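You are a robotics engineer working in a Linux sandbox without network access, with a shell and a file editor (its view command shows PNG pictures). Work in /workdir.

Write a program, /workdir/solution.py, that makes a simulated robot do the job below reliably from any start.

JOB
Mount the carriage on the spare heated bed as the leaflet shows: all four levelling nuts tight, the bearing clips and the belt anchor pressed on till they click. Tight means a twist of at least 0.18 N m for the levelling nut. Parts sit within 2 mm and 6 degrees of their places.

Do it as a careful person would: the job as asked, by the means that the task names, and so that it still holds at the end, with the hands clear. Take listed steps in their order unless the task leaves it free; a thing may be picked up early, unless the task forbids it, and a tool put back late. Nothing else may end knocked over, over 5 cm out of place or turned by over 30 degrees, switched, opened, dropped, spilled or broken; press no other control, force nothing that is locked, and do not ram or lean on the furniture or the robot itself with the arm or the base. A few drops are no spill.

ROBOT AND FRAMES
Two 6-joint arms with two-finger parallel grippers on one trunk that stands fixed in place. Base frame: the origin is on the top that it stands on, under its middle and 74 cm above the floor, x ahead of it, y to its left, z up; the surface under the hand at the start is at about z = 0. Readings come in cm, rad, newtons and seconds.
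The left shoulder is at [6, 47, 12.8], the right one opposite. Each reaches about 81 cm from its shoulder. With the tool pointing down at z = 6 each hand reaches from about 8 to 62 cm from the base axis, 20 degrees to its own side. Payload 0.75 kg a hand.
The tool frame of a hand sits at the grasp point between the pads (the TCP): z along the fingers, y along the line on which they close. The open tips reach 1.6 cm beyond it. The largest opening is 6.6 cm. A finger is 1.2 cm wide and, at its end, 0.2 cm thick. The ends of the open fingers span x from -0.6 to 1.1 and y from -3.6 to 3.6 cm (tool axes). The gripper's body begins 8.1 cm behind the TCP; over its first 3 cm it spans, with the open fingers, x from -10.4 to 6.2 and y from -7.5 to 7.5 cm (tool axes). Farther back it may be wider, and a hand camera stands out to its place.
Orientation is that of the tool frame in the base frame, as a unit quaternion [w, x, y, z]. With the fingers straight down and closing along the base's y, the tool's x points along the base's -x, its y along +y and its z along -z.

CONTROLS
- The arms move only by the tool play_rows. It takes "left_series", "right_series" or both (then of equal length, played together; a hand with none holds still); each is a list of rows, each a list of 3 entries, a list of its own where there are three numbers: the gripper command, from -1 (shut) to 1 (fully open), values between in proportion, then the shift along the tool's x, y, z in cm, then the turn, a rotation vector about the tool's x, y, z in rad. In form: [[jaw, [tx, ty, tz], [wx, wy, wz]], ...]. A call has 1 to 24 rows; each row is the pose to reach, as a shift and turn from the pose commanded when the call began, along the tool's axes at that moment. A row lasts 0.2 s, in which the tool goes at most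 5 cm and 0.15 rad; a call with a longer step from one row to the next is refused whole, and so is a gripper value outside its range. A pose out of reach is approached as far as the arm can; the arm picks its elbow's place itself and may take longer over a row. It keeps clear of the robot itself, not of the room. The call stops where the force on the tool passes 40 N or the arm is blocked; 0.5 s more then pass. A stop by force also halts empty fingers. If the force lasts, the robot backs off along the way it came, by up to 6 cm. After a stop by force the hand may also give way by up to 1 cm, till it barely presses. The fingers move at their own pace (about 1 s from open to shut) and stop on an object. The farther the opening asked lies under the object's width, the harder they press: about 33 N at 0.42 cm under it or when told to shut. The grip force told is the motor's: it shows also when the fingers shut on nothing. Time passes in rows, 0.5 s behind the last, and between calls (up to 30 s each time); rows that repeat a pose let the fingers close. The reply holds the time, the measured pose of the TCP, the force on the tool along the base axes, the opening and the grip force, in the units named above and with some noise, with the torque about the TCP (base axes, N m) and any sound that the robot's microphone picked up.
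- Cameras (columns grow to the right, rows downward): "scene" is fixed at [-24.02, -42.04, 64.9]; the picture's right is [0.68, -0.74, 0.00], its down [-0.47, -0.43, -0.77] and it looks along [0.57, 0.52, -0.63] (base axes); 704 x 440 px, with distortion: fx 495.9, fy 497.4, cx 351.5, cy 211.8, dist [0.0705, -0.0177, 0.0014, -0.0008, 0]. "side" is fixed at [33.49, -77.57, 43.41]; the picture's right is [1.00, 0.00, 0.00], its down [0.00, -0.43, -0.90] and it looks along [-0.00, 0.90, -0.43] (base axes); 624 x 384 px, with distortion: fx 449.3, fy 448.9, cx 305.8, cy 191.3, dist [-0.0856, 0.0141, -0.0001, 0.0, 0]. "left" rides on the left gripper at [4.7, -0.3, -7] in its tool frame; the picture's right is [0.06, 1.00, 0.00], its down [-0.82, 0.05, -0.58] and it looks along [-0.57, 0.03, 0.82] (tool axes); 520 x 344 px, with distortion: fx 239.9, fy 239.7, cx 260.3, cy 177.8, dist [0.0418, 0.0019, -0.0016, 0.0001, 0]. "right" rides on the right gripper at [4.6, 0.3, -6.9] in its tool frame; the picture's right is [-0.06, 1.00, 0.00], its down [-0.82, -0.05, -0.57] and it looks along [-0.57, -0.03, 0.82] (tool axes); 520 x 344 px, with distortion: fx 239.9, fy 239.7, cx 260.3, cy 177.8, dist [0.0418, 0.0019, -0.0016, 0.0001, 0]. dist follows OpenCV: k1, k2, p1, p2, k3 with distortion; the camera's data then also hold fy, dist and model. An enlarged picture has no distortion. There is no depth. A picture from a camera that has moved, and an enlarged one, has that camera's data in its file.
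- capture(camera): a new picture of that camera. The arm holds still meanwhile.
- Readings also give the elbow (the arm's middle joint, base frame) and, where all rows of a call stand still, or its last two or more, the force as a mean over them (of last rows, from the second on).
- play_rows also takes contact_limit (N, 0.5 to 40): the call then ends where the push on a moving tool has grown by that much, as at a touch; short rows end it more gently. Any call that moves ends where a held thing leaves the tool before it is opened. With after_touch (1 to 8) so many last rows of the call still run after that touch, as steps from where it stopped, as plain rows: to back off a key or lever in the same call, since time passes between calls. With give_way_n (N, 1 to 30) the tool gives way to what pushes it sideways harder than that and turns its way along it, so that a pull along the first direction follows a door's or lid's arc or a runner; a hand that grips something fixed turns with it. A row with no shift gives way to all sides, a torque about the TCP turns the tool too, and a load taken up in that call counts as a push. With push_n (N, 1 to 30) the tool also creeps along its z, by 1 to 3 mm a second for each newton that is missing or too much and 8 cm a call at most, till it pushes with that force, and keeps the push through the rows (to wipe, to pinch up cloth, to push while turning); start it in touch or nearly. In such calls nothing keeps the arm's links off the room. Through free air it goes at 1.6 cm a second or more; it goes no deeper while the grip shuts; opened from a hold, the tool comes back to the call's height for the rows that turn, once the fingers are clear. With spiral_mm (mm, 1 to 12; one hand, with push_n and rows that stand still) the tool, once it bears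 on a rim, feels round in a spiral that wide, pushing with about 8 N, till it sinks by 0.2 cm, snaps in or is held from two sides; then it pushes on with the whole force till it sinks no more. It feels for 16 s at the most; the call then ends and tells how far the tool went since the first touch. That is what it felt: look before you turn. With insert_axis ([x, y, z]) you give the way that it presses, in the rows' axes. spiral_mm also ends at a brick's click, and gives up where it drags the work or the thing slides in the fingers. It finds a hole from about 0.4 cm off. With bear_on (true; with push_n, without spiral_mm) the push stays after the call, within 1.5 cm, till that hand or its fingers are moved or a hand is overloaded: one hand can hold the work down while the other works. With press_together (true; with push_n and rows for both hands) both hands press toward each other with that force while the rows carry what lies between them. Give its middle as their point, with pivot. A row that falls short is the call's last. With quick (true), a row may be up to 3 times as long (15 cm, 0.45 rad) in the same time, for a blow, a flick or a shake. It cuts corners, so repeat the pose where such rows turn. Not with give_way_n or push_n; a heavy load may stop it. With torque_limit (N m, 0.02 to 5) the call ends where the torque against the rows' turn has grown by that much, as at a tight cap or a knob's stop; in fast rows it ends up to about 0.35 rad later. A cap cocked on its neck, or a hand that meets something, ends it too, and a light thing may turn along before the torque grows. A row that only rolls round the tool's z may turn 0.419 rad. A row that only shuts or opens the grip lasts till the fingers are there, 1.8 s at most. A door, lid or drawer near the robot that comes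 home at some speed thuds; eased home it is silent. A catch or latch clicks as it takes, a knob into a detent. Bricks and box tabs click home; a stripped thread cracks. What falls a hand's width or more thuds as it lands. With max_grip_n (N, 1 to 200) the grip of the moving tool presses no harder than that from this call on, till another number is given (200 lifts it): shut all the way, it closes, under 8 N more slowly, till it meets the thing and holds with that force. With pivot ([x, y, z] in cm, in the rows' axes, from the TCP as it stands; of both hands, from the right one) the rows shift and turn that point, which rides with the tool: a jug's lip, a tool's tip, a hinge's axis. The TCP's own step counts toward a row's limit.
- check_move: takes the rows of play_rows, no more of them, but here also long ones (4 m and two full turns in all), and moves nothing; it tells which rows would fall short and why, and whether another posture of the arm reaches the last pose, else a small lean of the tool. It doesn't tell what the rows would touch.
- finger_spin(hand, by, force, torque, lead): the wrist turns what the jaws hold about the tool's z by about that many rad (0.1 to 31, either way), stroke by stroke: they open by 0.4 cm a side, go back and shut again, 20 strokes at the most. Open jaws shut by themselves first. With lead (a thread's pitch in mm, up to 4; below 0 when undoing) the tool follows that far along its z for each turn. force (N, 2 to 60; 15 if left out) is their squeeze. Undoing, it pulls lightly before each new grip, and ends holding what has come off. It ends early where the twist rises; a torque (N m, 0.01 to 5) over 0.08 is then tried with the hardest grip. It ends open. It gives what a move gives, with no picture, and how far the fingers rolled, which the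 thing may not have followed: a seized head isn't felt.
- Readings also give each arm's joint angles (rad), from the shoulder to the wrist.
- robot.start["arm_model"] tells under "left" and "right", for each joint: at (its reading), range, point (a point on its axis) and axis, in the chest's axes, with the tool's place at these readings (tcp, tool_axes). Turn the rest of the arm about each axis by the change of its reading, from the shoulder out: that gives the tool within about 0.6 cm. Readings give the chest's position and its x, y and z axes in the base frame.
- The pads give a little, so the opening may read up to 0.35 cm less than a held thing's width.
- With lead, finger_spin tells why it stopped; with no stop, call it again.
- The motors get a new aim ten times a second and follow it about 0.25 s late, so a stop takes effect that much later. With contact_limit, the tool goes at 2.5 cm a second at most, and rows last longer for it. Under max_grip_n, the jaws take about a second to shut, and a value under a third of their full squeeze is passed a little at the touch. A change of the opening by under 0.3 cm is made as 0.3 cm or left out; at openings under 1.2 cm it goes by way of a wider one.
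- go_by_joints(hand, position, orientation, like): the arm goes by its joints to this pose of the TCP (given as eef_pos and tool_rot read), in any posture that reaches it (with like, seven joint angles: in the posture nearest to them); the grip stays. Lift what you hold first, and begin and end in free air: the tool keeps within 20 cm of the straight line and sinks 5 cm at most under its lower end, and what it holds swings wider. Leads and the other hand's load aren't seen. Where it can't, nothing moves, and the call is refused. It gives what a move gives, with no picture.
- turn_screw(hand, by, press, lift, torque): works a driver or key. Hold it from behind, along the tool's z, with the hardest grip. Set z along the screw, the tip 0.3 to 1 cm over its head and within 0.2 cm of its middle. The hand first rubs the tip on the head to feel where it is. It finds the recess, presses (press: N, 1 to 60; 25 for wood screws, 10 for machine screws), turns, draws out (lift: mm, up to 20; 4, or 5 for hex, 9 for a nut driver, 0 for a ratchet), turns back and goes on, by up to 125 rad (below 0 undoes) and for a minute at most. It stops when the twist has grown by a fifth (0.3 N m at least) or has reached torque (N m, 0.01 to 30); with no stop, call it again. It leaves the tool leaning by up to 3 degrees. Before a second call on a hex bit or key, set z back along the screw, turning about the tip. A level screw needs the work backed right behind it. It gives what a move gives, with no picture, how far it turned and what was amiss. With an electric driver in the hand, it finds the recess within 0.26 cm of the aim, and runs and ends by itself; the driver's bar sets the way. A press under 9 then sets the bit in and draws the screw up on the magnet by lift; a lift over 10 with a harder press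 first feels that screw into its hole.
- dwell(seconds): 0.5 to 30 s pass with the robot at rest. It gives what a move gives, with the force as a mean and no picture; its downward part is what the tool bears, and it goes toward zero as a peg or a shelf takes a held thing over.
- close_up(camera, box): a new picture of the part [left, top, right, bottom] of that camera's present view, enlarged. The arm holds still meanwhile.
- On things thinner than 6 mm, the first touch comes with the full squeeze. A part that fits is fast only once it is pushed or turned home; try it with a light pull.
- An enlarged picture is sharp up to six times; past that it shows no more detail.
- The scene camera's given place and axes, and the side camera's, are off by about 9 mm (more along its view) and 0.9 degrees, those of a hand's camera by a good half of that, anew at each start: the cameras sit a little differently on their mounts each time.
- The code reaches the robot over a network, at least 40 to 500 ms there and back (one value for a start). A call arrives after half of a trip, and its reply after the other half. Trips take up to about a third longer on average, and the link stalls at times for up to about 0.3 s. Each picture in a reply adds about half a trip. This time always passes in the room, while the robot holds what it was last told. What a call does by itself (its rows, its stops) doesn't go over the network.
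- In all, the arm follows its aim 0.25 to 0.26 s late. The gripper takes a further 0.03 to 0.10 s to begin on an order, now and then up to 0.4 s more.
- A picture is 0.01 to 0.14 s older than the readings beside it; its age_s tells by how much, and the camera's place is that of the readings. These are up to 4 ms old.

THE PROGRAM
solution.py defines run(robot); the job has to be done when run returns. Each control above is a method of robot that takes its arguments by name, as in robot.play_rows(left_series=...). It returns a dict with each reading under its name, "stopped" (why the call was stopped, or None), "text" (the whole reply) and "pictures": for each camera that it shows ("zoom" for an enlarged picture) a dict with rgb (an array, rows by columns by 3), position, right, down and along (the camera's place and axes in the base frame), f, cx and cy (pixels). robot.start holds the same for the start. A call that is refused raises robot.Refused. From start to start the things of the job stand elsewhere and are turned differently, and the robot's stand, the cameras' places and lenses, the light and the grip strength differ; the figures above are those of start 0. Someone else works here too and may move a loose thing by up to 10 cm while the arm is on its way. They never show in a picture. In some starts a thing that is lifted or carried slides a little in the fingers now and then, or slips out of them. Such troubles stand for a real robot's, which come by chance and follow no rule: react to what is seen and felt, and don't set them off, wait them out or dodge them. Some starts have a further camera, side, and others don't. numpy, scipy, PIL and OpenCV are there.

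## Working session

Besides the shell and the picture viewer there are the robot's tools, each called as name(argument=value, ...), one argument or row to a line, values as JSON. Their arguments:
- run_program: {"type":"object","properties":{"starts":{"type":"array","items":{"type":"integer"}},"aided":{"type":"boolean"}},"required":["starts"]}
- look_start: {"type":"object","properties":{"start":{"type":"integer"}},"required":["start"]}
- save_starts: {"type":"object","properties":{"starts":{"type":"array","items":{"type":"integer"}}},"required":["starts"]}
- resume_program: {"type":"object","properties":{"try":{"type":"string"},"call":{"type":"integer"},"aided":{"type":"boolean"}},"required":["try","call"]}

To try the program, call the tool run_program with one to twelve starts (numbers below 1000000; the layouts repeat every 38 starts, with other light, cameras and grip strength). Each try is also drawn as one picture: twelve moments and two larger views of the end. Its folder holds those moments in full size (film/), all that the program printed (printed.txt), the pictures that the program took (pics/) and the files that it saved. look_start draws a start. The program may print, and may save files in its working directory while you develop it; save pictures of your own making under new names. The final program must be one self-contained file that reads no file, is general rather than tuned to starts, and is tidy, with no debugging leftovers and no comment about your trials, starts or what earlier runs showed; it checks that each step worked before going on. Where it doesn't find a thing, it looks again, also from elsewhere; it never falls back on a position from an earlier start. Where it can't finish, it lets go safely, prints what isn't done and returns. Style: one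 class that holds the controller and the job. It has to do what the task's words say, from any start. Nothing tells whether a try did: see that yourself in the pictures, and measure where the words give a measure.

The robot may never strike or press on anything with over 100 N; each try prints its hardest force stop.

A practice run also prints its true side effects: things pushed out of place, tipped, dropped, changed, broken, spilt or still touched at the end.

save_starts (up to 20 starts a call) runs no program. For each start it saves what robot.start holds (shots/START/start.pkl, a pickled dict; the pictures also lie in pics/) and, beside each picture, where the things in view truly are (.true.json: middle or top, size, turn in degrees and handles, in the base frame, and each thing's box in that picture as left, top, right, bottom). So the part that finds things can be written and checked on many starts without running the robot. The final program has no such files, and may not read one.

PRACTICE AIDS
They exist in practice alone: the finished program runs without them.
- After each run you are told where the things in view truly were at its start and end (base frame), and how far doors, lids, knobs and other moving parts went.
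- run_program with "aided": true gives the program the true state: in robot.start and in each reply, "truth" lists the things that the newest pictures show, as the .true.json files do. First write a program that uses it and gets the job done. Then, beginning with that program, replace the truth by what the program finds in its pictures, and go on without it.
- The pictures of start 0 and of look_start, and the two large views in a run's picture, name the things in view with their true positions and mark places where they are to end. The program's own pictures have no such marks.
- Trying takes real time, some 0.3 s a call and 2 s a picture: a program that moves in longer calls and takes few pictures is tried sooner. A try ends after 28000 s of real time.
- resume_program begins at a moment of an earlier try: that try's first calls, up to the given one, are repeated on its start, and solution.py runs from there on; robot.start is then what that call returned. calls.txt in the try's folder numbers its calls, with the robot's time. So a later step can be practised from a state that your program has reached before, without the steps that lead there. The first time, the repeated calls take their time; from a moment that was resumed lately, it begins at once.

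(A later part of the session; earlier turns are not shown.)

View /workdir/v/a.png

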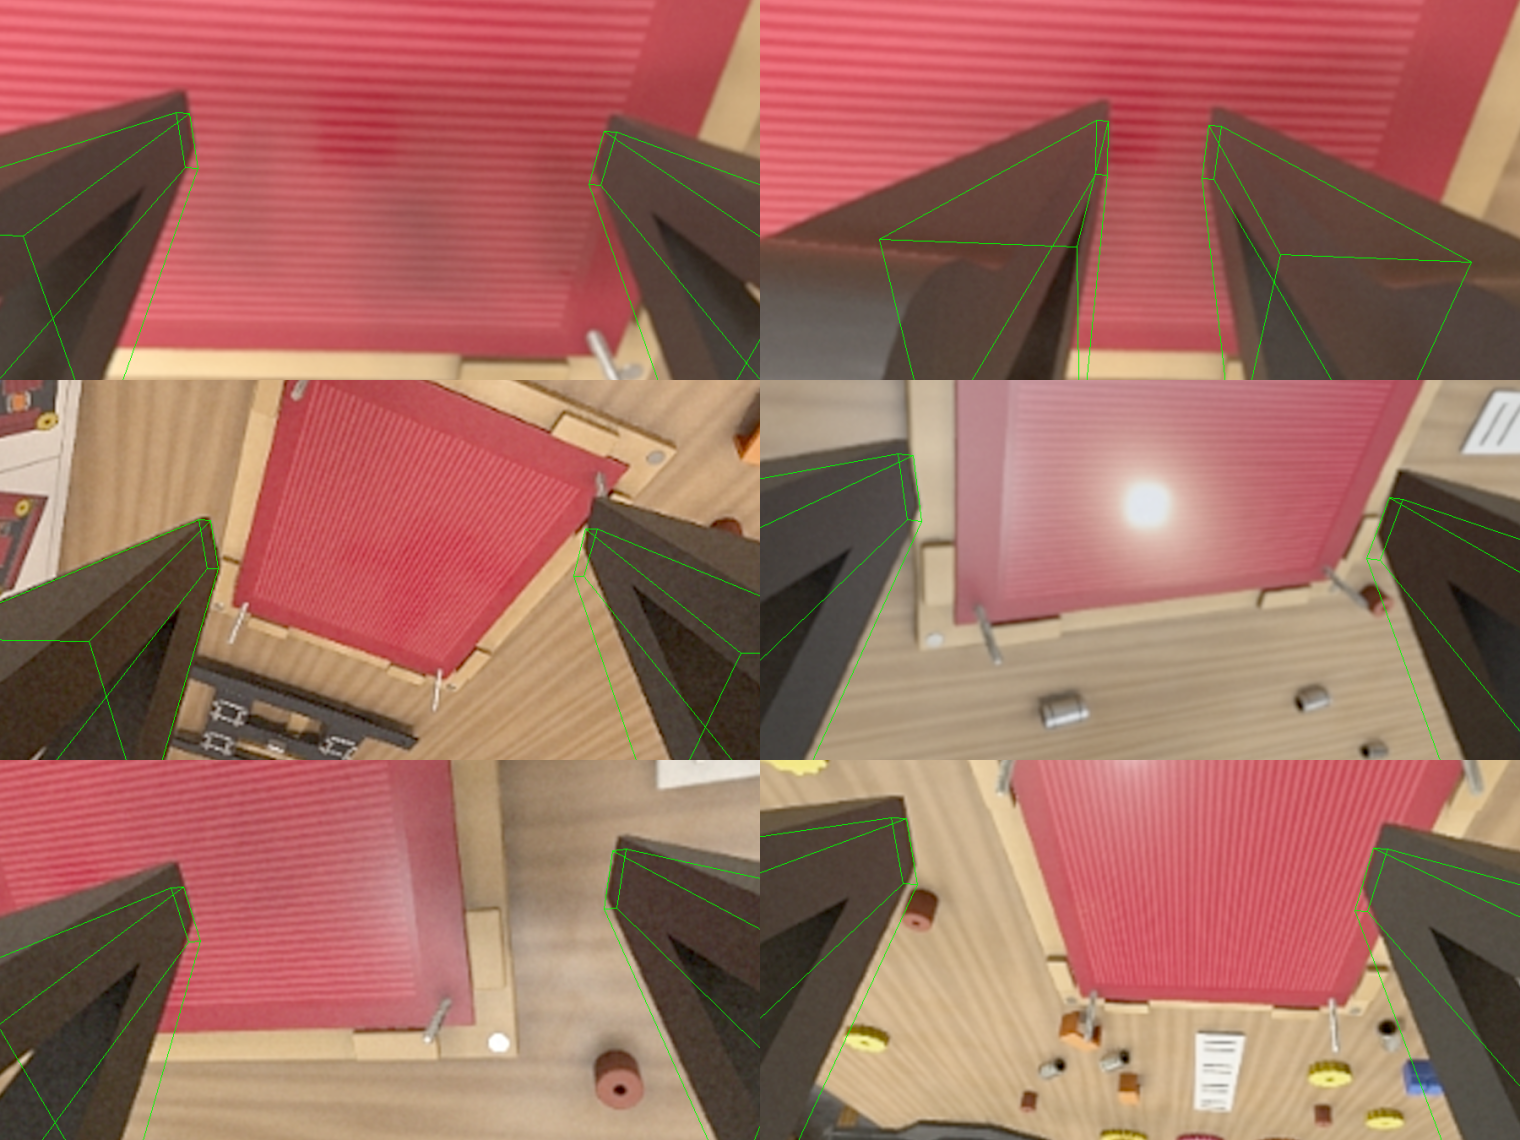

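```bash
cd /workdir; ls; ls dev; wc -l dev/*.py; cat dev/base.py dev/kin.py dev/geo.py
```

```text
dev
pics
runs
shots
solution.py
start0
v
__pycache__
base.py
beds.pkl
cal1.pkl
cal1.py
cal2.py
cal3.py
calp.pkl
fb2.py
fing.py
fitbed.py
fitgeo.py
fr1.py
gc.pkl
geo.py
kin.py
kin0.py
plot.py
sheet.py
vis0.py
   32 dev/base.py
   37 dev/cal1.py
   36 dev/cal2.py
   47 dev/cal3.py
   24 dev/fb2.py
   27 dev/fing.py
   31 dev/fitbed.py
   56 dev/fitgeo.py
   19 dev/fr1.py
  106 dev/geo.py
   23 dev/kin.py
   26 dev/kin0.py
   21 dev/plot.py
   12 dev/sheet.py
   39 dev/vis0.py
  536 total
import numpy as np, cv2, pickle, os, sys, time
from scipy.spatial.transform import Rotation as Rot
np.set_printoptions(precision=3,suppress=True,linewidth=200)
def q2R(q): return Rot.from_quat([q[1],q[2],q[3],q[0]]).as_matrix()
def R2q(R):
    q=Rot.from_matrix(R).as_quat(); return [float(q[3]),float(q[0]),float(q[1]),float(q[2])]
DOWN=np.diag([-1.,1,-1])
def down(yaw,pitch=0):
    return Rot.from_euler('z',yaw,degrees=True).as_matrix()@Rot.from_euler('y',-pitch,degrees=True).as_matrix()@DOWN
class X:
    def __init__(s,robot):
        s.robot=robot; s.log=[]; s.r=robot.start; s.cmd={}; s.jaw={'left':1,'right':1}
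        s.log.append(('start',{},robot.start))
    def call(s,name,**kw):
        r=getattr(s.robot,name)(**kw)
        if 'clock' in r and 'left_eef_pos' in r: s.r=r
        s.log.append((name,dict(kw,cmd={h:(c[0].copy(),c[1].copy()) for h,c in s.cmd.items()}),r)); return r
    def go(s,h,p,R,**kw):
        s.cmd[h]=(np.array(p,float),R)
        return s.call('go_by_joints',hand=h,position=list(map(float,p)),orientation=R2q(R),**kw)
    def to(s,h,p,R=None,jaw=None,n=None,hold=0,**kw):
        p0,R0=s.cmd[h]; R=R0 if R is None else R; p=np.array(p,float)
        if jaw is not None: s.jaw[h]=jaw
        d=R0.T@(p-p0); w=Rot.from_matrix(R0.T@R).as_rotvec()
        n=n or int(max(1,np.ceil(np.linalg.norm(d)/3),np.ceil(np.linalg.norm(w)/.12)))
        rows=[[float(s.jaw[h]),list(map(float,d*min(1,k/n))),list(map(float,w*min(1,k/n)))] for k in range(1,n+1+hold)]
        s.cmd[h]=(p,R)
        return s.call('play_rows',**{h+'_series':rows},**kw)
    def cap(s,c): return s.call('capture',camera=c)
    def zoom(s,c,box): return s.call('close_up',camera=c,box=[int(b) for b in box])
    def save(s):
        pickle.dump(s.log,open('log.pkl','wb'))
from geo import *
SIGN={'left':1,'right':-1}
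def chain(h):
    s=SIGN[h]
    ax=np.array([[0,0,-s],[0,1,0],[0,1,0],[0,0,-s],[0,1,0],[0,0,-s]],float)
    off=np.array([[6,47*s,12.8],[0,0,0],[5.95,0,30],[0,0,20],[0,0,10],[0,0,10.475]],float)
    return ax,off
def fk(h,q):
    ax,off=chain(h);T=np.eye(4);F=[]
    for a,o,t in zip(ax,off,q):
        T=T@pose(Rot.from_rotvec(a*t).as_matrix(),o);F.append(T)
    T=T@pose(p=[0,0,9.5])
    J=np.array([np.r_[np.cross(f[:3,:3]@a,T[:3,3]-f[:3,3]),f[:3,:3]@a] for f,a in zip(F,ax)]).T
    return T,J,F
def ik(h,T):
    s=SIGN[h];w=T[:3,3]-19.975*T[:3,2]-[6,47*s,12.8];r=np.hypot(w[0],w[1]);d=np.hypot(r,w[2]);a=np.hypot(5.95,30);b=30;ph=np.arctan2(5.95,30)
    c=(d*d-a*a-b*b)/(2*a*b)
    if abs(c)>1: return None
    e=np.arccos(c);q0=-s*np.arctan2(w[1],w[0]);q1=np.arctan2(r,w[2])-np.arctan2(b*np.sin(e),a+b*np.cos(e))-ph;q2=e+ph
    R=(Rot.from_euler('z',-s*q0)*Rot.from_euler('y',q1+q2)).as_matrix().T@T[:3,:3]
    x,y,z=Rot.from_matrix(R).as_euler('ZYZ')
    return np.array([q0,q1,q2,-s*x,y,-s*z])
def Q(r,h): return np.array(r[h+'_joint angles'])[[0,1,3,4,5,6]]
import numpy as np, cv2
from scipy.spatial.transform import Rotation as Rot
def pose(R=np.eye(3),p=(0,0,0)):
    T=np.eye(4);T[:3,:3]=R;T[:3,3]=p;return T
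def inv(T): return pose(T[:3,:3].T,-T[:3,:3].T@T[:3,3])
def apply(T,P): return P@T[:3,:3].T+T[:3,3]
def twist(v): return pose(Rot.from_rotvec(v[3:]).as_matrix(),v[:3])
def untwist(T): return np.r_[T[:3,3],Rot.from_matrix(T[:3,:3]).as_rotvec()]
def unit(v): return v/np.linalg.norm(v,axis=-1,keepdims=True)
COL={'wood':(190,135,85),'nest':(225,175,105),'red':(190,40,55),'black':(50,48,48),'steel':(170,165,160),'spacer':(125,48,35),'yellow':(235,200,50),'orange':(230,105,25),'blue':(55,85,190),'hole':(35,20,15)}
MATS=list(COL); COLS=np.array([COL[m] for m in MATS],float)
def box(x0,x1,y0,y1,z0,z1,m):
    x0,x1=sorted((x0,x1));y0,y1=sorted((y0,y1))
    return np.array([[x0,y0,z0],[x1,y0,z0],[x1,y1,z0],[x0,y1,z0]],float),np.array([0,0,z1-z0],float),m
def cyl(x,y,r,z0,z1,m,n=24):
    a=(np.arange(n)+.5)*2*np.pi/n; r=r*(1+np.pi**2/n**2/3)
    return np.c_[x+r*np.cos(a),y+r*np.sin(a),np.full(n,z0)],np.array([0,0,z1-z0],float),m
class Model:
    def __init__(s,solids):
        F=max(len(b) for b,_,_ in solids)+2
        s.N=np.zeros((len(solids),F,3));s.D=np.ones((len(solids),F));s.mat=np.array([MATS.index(m) for _,_,m in solids]+[0])
        A=[];B=[];E=[];s.C=[]
        for k,(b,e,m) in enumerate(solids):
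            n=len(b);e=e+0*b;nx=np.roll(b,-1,0);c=(b+e/2).mean(0);s.C.append(c)
            up=np.cross(b[1]-b[0],b[2]-b[1])
            N=unit(np.r_[np.cross(nx-b,e),[up,up]]);P=np.r_[b,[b[0],b[0]+e[0]]]
            N*=np.sign(((P-c)*N).sum(1))[:,None]
            s.N[k,:n+2]=N;s.D[k,:n+2]=(N*P).sum(1)
            i=np.arange(n)
            A+=[b,b+e,b];B+=[nx,np.roll(b+e,-1,0),b+e]
            E+=[np.c_[i*0+k,i,i*0+n],np.c_[i*0+k,i,i*0+n+1],np.c_[i*0+k,i,(i-1)%n]]
        s.A=np.concatenate(A);s.B=np.concatenate(B);s.E=np.concatenate(E);s.C=np.array(s.C)
    def cast(s,eye,P):
        d=(P-eye).astype(np.float32);num=(s.D-s.N@eye).astype(np.float32)
        den=(d@s.N.reshape(-1,3).T.astype(np.float32)).reshape(len(d),*s.D.shape)
        den[den==0]=1e-9;t=num/den
        t0=np.where(den<0,t,0);face=t0.argmax(2);t0=t0.max(2);t1=np.where(den>0,t,1e9).min(2)
        t0=np.where((t0<t1)&(t0>0),t0,np.inf);k=t0.argmin(1);i=np.arange(len(k));hit=np.isfinite(t0[i,k])
        return np.where(hit,k,-1),np.where(hit,.55+.45*np.clip(s.N[k,face[i,k],2],0,1),1)
    def outline(s,eye,step,gap):
        front=s.N@eye>s.D;f0,f1=front[s.E[:,0],s.E[:,1]],front[s.E[:,0],s.E[:,2]]
        z0,z1=s.N[s.E[:,0],s.E[:,1],2],s.N[s.E[:,0],s.E[:,2],2]
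        e=np.flatnonzero((f0!=f1)|(f0&f1&(np.abs(z0-z1)>.7)))
        L=np.linalg.norm(s.B[e]-s.A[e],axis=1);n=np.maximum(1,np.round(L/step)).astype(int)
        u=(np.concatenate([np.arange(k) for k in n])+.5)/np.repeat(n,n);e=np.repeat(e,n)
        P=s.A[e]+u[:,None]*(s.B[e]-s.A[e]);out=unit(np.cross(s.B[e]-s.A[e],P-eye));k=s.E[e,0]
        out*=np.where(((P-s.C[k])*out).sum(1)<0,-1,1)[:,None]
        g=gap*np.linalg.norm(P-eye,axis=1)[:,None]*out
        (a,sa),(b,sb),(c,sc),(d,sd)=[s.cast(eye,P+g*f) for f in(-.1,.1,1,-1)]
        ci,co=COLS[s.mat[a]]*sa[:,None],COLS[s.mat[b]]*sb[:,None]
        ok=(a==k)&(s.mat[b]==s.mat[c])&(np.abs(sb-sc)<.2)&(s.mat[d]==s.mat[a])&(np.abs(sa-sd)<.2)&(np.linalg.norm(ci-co,axis=1)>45)
        return dict(P=P[ok],out=out[ok],inner=s.mat[k[ok]],outer=s.mat[b[ok]],w=unit((ci-co)[ok]),e=e[ok],u=u[ok],k=k[ok])
class View:
    def __init__(s,p):
        s.rgb=np.ascontiguousarray(p['rgb']);s.im=s.rgb.astype(np.float32);s.f=np.array([p['f'],p.get('fy',p['f'])]);s.c=np.array([p['cx'],p['cy']])
        s.dist=np.zeros(5) if p.get('dist') is None else np.array(p['dist'],float)
        R=Rot.from_matrix(np.array([p['right'],p['down'],p['along']],float).T).as_matrix()
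        s.T=pose(R,p['position']);s.h,s.w=s.rgb.shape[:2];s.free=np.ones((s.h,s.w),bool)
    def px(s,X):
        z=np.maximum(X[...,2],1e-3);x=np.clip(X[...,0]/z,-2,2);y=np.clip(X[...,1]/z,-2,2)
        k1,k2,p1,p2,k3=s.dist;r=x*x+y*y;g=1+r*(k1+r*(k2+r*k3))
        return np.stack([x*g+2*p1*x*y+p2*(r+2*x*x),y*g+p1*(r+2*y*y)+2*p2*x*y],-1)*s.f+s.c
    def sample(s,uv,im=None):
        uv=uv.astype(np.float32);return cv2.remap(s.im if im is None else im,uv[...,0],uv[...,1],cv2.INTER_LINEAR,borderMode=cv2.BORDER_REPLICATE)
    def sees(s,uv):
        ok=(uv[...,0]>2)&(uv[...,0]<s.w-3)&(uv[...,1]>2)&(uv[...,1]<s.h-3)
        i=np.round(uv).astype(int);return ok&s.free[np.clip(i[...,1],0,s.h-1),np.clip(i[...,0],0,s.w-1)]
def measure(v,T,o,reach):
    """T: model in camera frame"""
    X=apply(T,o['P']);uv=v.px(X);n=unit(v.px(apply(T,o['P']+.01*o['out']))-uv)
    t=np.cross(o['out'],o['P']-inv(T)[:3,3]);t=unit(v.px(apply(T,o['P']+.01*unit(t)))-uv)
    n=unit(n-(n*t).sum(1)[:,None]*t)
    s=np.arange(-reach-1.5,reach+1.51,.5)
    G=uv[:,None]+s[None,:,None]*n[:,None]
    prof=sum(v.sample(G+k*t[:,None]) for k in(-1,0,1))/3
    w=o['w']
    f=(prof*w[:,None]).sum(2)
    g=(f[:,:-4]+f[:,1:-3]-f[:,3:-1]-f[:,4:])/3;s=s[2:-2]
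    peak=np.zeros(g.shape,bool);peak[:,1:-1]=(g[:,1:-1]>=g[:,:-2])&(g[:,1:-1]>g[:,2:])
    sc=np.where(peak,g,0)*np.exp(-.5*(s/reach)**2)
    j=np.clip(sc.argmax(1),1,len(s)-2);i=np.arange(len(j));a,b,c=g[i,j-1],g[i,j],g[i,j+1]
    off=s[j]+.25*(a-c)/np.minimum(a-2*b+c,-1e-6)
    seen=v.sees(uv)&v.sees(uv+off[:,None]*n)&(X[:,2]>1)
    good=seen&(sc.max(1)>3)
    return dict(o,uv=uv,n=n,off=off,at=uv+off[:,None]*n,g=b,seen=seen,good=good)
def sel(m,k): return {a:b[k] for a,b in m.items()}
def track(v,model,T,reaches=(12,6,3,2),step=.4,keep=None,sig=(1,1,1,.1,.1,.1)):
    T0=T
    for reach in reaches:
        o=model.outline(inv(T)[:3,3],step,2/v.f[0])
        if keep: o=sel(o,keep(o))
        M=measure(v,T,o,reach);m=sel(M,M['good'])
        for it in range(6):
            res=lambda T:((v.px(apply(T,m['P']))-m['at'])*m['n']).sum(1)
            r=res(T);J=np.array([(res(T@twist(np.eye(6)[i]*1e-4))-r)/1e-4 for i in range(6)]).T
            c=max(reach/2/(1+it),.5);w=1/(1+(r/c)**2)**2
            W=np.diag(1/np.array(sig)**2)
            T=T@twist(-np.linalg.solve(J.T@(w[:,None]*J)+W,J.T@(w*r)+W@untwist(inv(T0)@T)))
    r=res(T);m['r']=r
    return T,m,(np.abs(r)<1).sum()/max(1,M['seen'].sum())
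def draw(v,m,k=2,T=None):
    im=cv2.resize(v.rgb[...,::-1],None,fx=k,fy=k,interpolation=cv2.INTER_CUBIC);im=(255*(im/255.)**.75).astype(np.uint8)
    im[~cv2.resize(v.free.astype(np.uint8),None,fx=k,fy=k,interpolation=0).astype(bool),1]//=2
    uv=m['at']+m['r'][:,None]*m['n']
    for p,r in zip(uv,m['r']): cv2.circle(im,tuple(np.round(((p+.5)*k-.5)*16).astype(int)),18,(0,255,0) if abs(r)<1 else (255,0,255),-1,cv2.LINE_AA,4)
    return im
```

```bash
cd /workdir; cat dev/cal3.py dev/fing.py dev/vis0.py; sed -n 1,80p dev/cal1.py
```

```text
from cal2 import *
def rots(axis,t):
    c,s=np.cos(t),np.sin(t);T=np.zeros(t.shape+(4,4));T[...,3,3]=1;T[...,axis,axis]=1;i,j=(axis+1)%3,(axis+2)%3
    T[...,i,i]=T[...,j,j]=c;T[...,j,i]=s;T[...,i,j]=-s;return T
def fkv(h,q,dl=np.zeros(4)):
    s=SIGN[h];T=np.eye(4)
    for ax,sg,o,i in zip((2,1,1,2,1,2),(-s,1,1,-s,1,-s),([0,0,0],[0,0,0],[5.95,0,30+dl[0]],[0,0,20],[0,0,10+dl[1]],[0,0,10.475]),range(6)):
        A=rots(ax,sg*q[...,i]);A[...,:3,3]=o;T=T@A
    return pose(p=[6,47*s,12.8])@T@pose(p=[0,0,9.5])
MOUNT={h:pose(Rot.from_matrix([[.06*s,-.817,-.574],[.998,.049*s,.034*s],[0,-.575,.818]]).as_matrix(),p) for h,s,p in(('left',1,[4.73,-.28,-7.01]),('right',-1,[4.695,.26,-6.8]))}
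def info(x):
    v,m,T=x['v'],x['m'],x['T'];res=lambda T:((v.px(apply(T,m['P']))-m['at'])*m['n']).sum(1)
    r=res(T);J=np.array([(res(twist(np.eye(6)[i]*1e-5)@T)-r)/1e-5 for i in range(6)]).T;w=1/(1+(r/.5)**2)**2
    H=J.T@(w[:,None]*J)/1.5**2
    q=x['q'];C=fkv(x['h'],q)@MOUNT[x['h']];Jq=np.array([untwist(inv(C)@fkv(x['h'],q+np.eye(6)[i]*1e-5)@MOUNT[x['h']])/1e-5 for i in range(6)]).T
    return np.linalg.cholesky(np.linalg.inv(np.linalg.inv(H)+Jq@Jq.T*.0007**2+np.diag([.01]*3+[.0003]*3)**2)).T
SIG=dict(dq=[.04,.02,.02,.06,.06],mount=[1.5]*3+[.1]*3,base=[.2,.2,.2,.005,.005],c=[.001,.002,.02,.02],b=[.002]*6,dl=[.2,.2])
def fit(D,groups,tr):
    sig=np.r_[[2,2,.1],np.concatenate([np.array(SIG[g])*(g in groups) for g in SIG]*2)];n=(len(sig)-3)//2
    S={h:[x for x in D if x['h']==h and x['sc']>.78] for h in SIGN}
    Z={h:{k:np.array([x[k] for x in S[h]]) for k in('q','tau','dir','T','W')} for h in S}
    def err(u):
        v=u*sig;B=pose(Rot.from_euler('z',np.pi/2+v[2]).as_matrix(),[34.8+v[0],8.3+v[1],1.1]);out={}
        for k,h in enumerate(S):
            p=v[3+k*n:][:n];z=Z[h];q=z['q']+np.r_[p[:5],0]+np.r_[0,p[16:20],0]*z['tau']+p[20:26]*z['dir']
            O=pose(p=[6,47*SIGN[h],0]);C=O@twist(np.r_[p[11:16],0])@inv(O)@fkv(h,q,p[26:28])@twist(p[5:11])@MOUNT[h]
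            E=np.linalg.inv(C)@B@np.linalg.inv(z['T'])
            out[h]=np.c_[E[:,:3,3],Rot.from_matrix(E[:,:3,:3]).as_rotvec()]
        return out
    def res(u):
        e=err(u);return np.concatenate([np.einsum('nij,nj->ni',Z[h]['W'],e[h])[tr].ravel() for h in S]+[u])
    r=least_squares(res,np.zeros(len(sig)),loss='soft_l1',f_scale=2);e=err(r.x);o=[]
    for h in S:
        p=Z[h]['T'][:,:3,3];d=e[h][:,:3]+np.cross(e[h][:,3:],p);o.append(np.r_[np.sqrt((d**2).mean(0)),np.degrees(np.sqrt((e[h][:,3:]**2).mean(0)))])
    return r.cost,np.array(o),r.x*sig
for s,D in A.items():
    for h in SIGN:
        d=[x for x in D if x['h']==h]
        for i,x in enumerate(d): x['dir']=np.sign(x['q']-d[i-1]['q']) if i else np.zeros(6); x['tau']=grav(h,x['q']);x['W']=info(x)
if __name__=='__main__':
  for s,D in A.items():
    for g in ([],['base'],['c'],['b'],['dl'],['base','c','b','dl']):
        c,o,v=fit(D,['dq','mount']+g,slice(None));c2,o2,v2=fit(D,['dq','mount']+g,slice(1,None,6))
        print(s,g,round(c),o.mean(0).round(3),'few',o2.mean(0).round(3),v[:2].round(2),np.degrees(v[2]).round(2))
        if not g:
            for k in(0,1): p=v[3+k*28:][:28];print('     dq',np.degrees(p[:5]).round(2),'E',p[5:8].round(2),np.degrees(p[8:11]).round(1))
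    for k in(0,1): p=v[3+k*28:][:28];print('     base',p[11:14].round(2),np.degrees(p[14:16]).round(2),'c',np.degrees(p[16:20]).round(2),'b',np.degrees(p[20:26]).round(2),p[26:28].round(2))
from cal3 import *
from fitgeo import *
cal={}
for s,D in A.items():
    c,o,v=fit(D,['dq','mount','base'],slice(None))
    for k,h in enumerate(SIGN): cal[s,h]=v[3+k*28:][:28]
pickle.dump(cal,open('dev/calp.pkl','wb'))
def finger(g,w):
    S=[]
    for s in(-1,1):
        a=np.array([[g['x0'],w/2+g['y0'],g['z']],[g['x1'],w/2+g['y0'],g['z']],[g['x1'],w/2+g['y1'],g['z']],[g['x0'],w/2+g['y1'],g['z']]])*[1,s,1]
        b=np.array([[g['X0'],w/2+g['Y0'],-3],[g['X1'],w/2+g['Y0'],-3],[g['X1'],w/2+g['Y1'],-3],[g['X0'],w/2+g['Y1'],-3]])*[1,s,1]
        S.append((a,b-a,'black'))
    return Model(S)
G=dict(x0=-.5,x1=.5,y0=0,y1=.2,z=1.6,X0=-1.5,X1=1.5,Y0=.1,Y1=1.8)
P5=runpics(5)
items=[(View(p),w,(0,'left')) for p,w in zip(P5[-5:],(6.6,4.59,3.3,1.6,0))]
for s,D in A.items():
    for h in SIGN: items.append(([x for x in D if x['h']==h][3]['v'],6.6,(s,h)))
ims=[]
for v,w,k in items:
    v.free[:]=True
    T=inv(twist(cal[k][5:11])@MOUNT[k[1]]);mo=finger(G,w)
    im=cv2.resize(v.rgb[...,::-1],None,fx=3,fy=3,interpolation=cv2.INTER_CUBIC);im=(255*(im/255.)**.6).astype(np.uint8)
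    for a,b in zip(mo.A,mo.B): cv2.line(im,*[tuple(((v.px(apply(T,p))+.5)*3).astype(int)) for p in(a,b)],(0,255,0),1)
    ims.append(im[270:720,330:1230])
sheet([ims[i] for i in(0,3,6,7,8,9)],'v/a.png',2,(760,380))
import sys; sys.path.insert(0,'/workdir/dev')
from base import *
import json,glob
from scipy.optimize import least_squares
def campose(p): return np.array([p['right'],p['down'],p['along']],float).T, np.array(p['position'],float)
def projc(p,Xc):
    x=Xc[...,0]/Xc[...,2];y=Xc[...,1]/Xc[...,2]
    if p.get('dist') is not None:
        k1,k2,p1,p2,k3=p['dist'];r=x*x+y*y;g=1+r*(k1+r*(k2+r*k3))
        x,y=x*g+2*p1*x*y+p2*(r+2*x*x),y*g+p1*(r+2*y*y)+2*p2*x*y
    return np.stack([p['f']*x+p['cx'],p.get('fy',p['f'])*y+p['cy']],-1)
def proj(p,X,pose=None):
    R,t=pose or campose(p); return projc(p,(X-t)@R)
def truth(s,c): return json.load(open(f'/workdir/shots/{s}/pics/000_{c}.true.json'))['things']
def alltruth(s):
    d={}
    for c in ('scene','side','left','right'):
        for t in truth(s,c): d[t['name'],tuple(t['centre'])]=t
    return list(d.values())
def start(s): return pickle.load(open(f'/workdir/shots/{s}/start.pkl','rb'))
def truecam(s,c):
    p=start(s)['pictures'][c];T=[t for t in truth(s,c) if t['name']!='bed carriage' and 'box' in t]
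    X=np.array([t['centre'] for t in T]);b=np.array([t['box'] for t in T],float);uv=(b[:,:2]+b[:,2:])/2
    R,t=campose(p)
    f=lambda v:(R@Rot.from_rotvec(v[:3]).as_matrix(),t+v[3:])
    v=least_squares(lambda v:np.r_[(proj(p,X,f(v))-uv).ravel(),v[3:]*.5,v[:3]*20],np.zeros(6),loss='soft_l1').x
    return p,f(v)
def ortho(p,pose,z=0,x=(-5,80),y=(-50,70),res=.2):
    xs=np.arange(x[1],x[0],-res);ys=np.arange(y[1],y[0],-res)
    X=np.stack(np.broadcast_arrays(xs[:,None],ys[None],z),-1)
    uv=proj(p,X,pose).astype(np.float32)
    uv[((X-pose[1])@pose[0][:,2])<1]=-1
    return cv2.remap(np.ascontiguousarray(p['rgb']),uv[...,0],uv[...,1],cv2.INTER_LINEAR)
def K(p): return np.array([[p['f'],0,p['cx']],[0,p.get('fy',p['f']),p['cy']],[0,0,1]])
def back(p,pose,uv,z):
    n=cv2.undistortPoints(np.array(uv,float)[:,None],K(p),p.get('dist'))[:,0];d=np.c_[n,np.ones(len(n))]@pose[0].T
    return pose[1]+d*((z-pose[1][2])/d[:,2])[:,None]
def runlog(n): return pickle.load(open(glob.glob('/workdir/runs/%03d_*/log.pkl'%n)[0],'rb'))
def runpics(n): return [list(r['pictures'].values())[0] for n,k,r in runlog(n) if n in('capture','close_up')]
import os; os.chdir('/workdir')
from fitbed import *
from kin import *
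GB.update(t=.3,bx=10.97,by=8.47,nx=12.47,ny=9.97,nt=.75,sh=3.38,wx=11.8,wy=9.3,wr=.4,a0=6.03,a1=9.47,a2=9.77,b0=4.03,b1=6.97,b2=12.27,gap=.1,bz=.25)
mod=bed(GB)
B=pose(Rot.from_euler('z',90,degrees=True).as_matrix(),[34.8,8.3,1.1])
def rays(v,uv):
    n=cv2.undistortPoints(np.array(uv,float)[:,None],np.array([[v.f[0],0,v.c[0]],[0,v.f[1],v.c[1]],[0,0,1]]),v.dist)[:,0]
    return np.c_[n,np.ones(len(n))]
def coarse(v,T):
    f=cv2.GaussianBlur(v.im,(0,0),1)+8
    m=((f[...,0]/f[...,1]>1.55)&(f[...,2]/f[...,1]>.9)&v.free).astype(np.uint8)
    m=cv2.morphologyEx(m,cv2.MORPH_OPEN,np.ones((3,3)))
    n,lab,st,_=cv2.connectedComponentsWithStats(m);k=1+st[1:,4].argmax()
    h=np.zeros_like(m);cv2.fillConvexPoly(h,cv2.convexHull(cv2.findNonZero((lab==k).astype(np.uint8))),1)
    c=cv2.findContours(h,0,1)[0][0][:,0]
    ok=cv2.erode(v.free.astype(np.uint8),np.ones((9,9)),borderValue=0)[c[:,1],c[:,0]]&cv2.dilate(m,np.ones((5,5)))[c[:,1],c[:,0]]
    d=rays(v,c[ok>0][::3])
    def res(x):
        C=inv(T)@twist(x);D=d@C[:3,:3].T;P=C[:3,3]-D*(C[2,3]/D[:,2])[:,None]
        return np.r_[np.maximum(np.abs(P[:,0])-11,np.abs(P[:,1])-8.5),x[:3]*.3,x[3:]*3]
    x=least_squares(res,np.zeros(6),loss='soft_l1',f_scale=.5).x
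    x=least_squares(res,x,loss='cauchy',f_scale=.2).x
    return inv(inv(T)@twist(x))
if __name__=='__main__':
    out={}
    for s in (0,3,4):
        L=pickle.load(open(f'runs/006_start{s}/log.pkl','rb'));D=[]
        for i,(n,kw,r) in enumerate(L):
            if n!='capture':continue
            h=kw['camera'];v=View(r['pictures'][h]);fingers(v,None)
            if h=='right': v.free=v.free[:,::-1].copy()
            v.free=cv2.erode(v.free.astype(np.uint8),np.ones((15,15)))>0
            T=coarse(v,inv(v.T)@B);T,m,sc=track(v,mod,T,(5,3,2,2),step=.5)
            D.append(dict(h=h,T=T,sc=sc,n=len(m['r']),q=Q(L[i-1][2],h),cam=v.T,r=L[i-1][2],cmd=kw['cmd'][h],m=m,v=v))
        out[s]=D;print(s,np.array([d['sc'] for d in D]).round(2))
    pickle.dump(out,open('dev/cal1.pkl','wb'))
```

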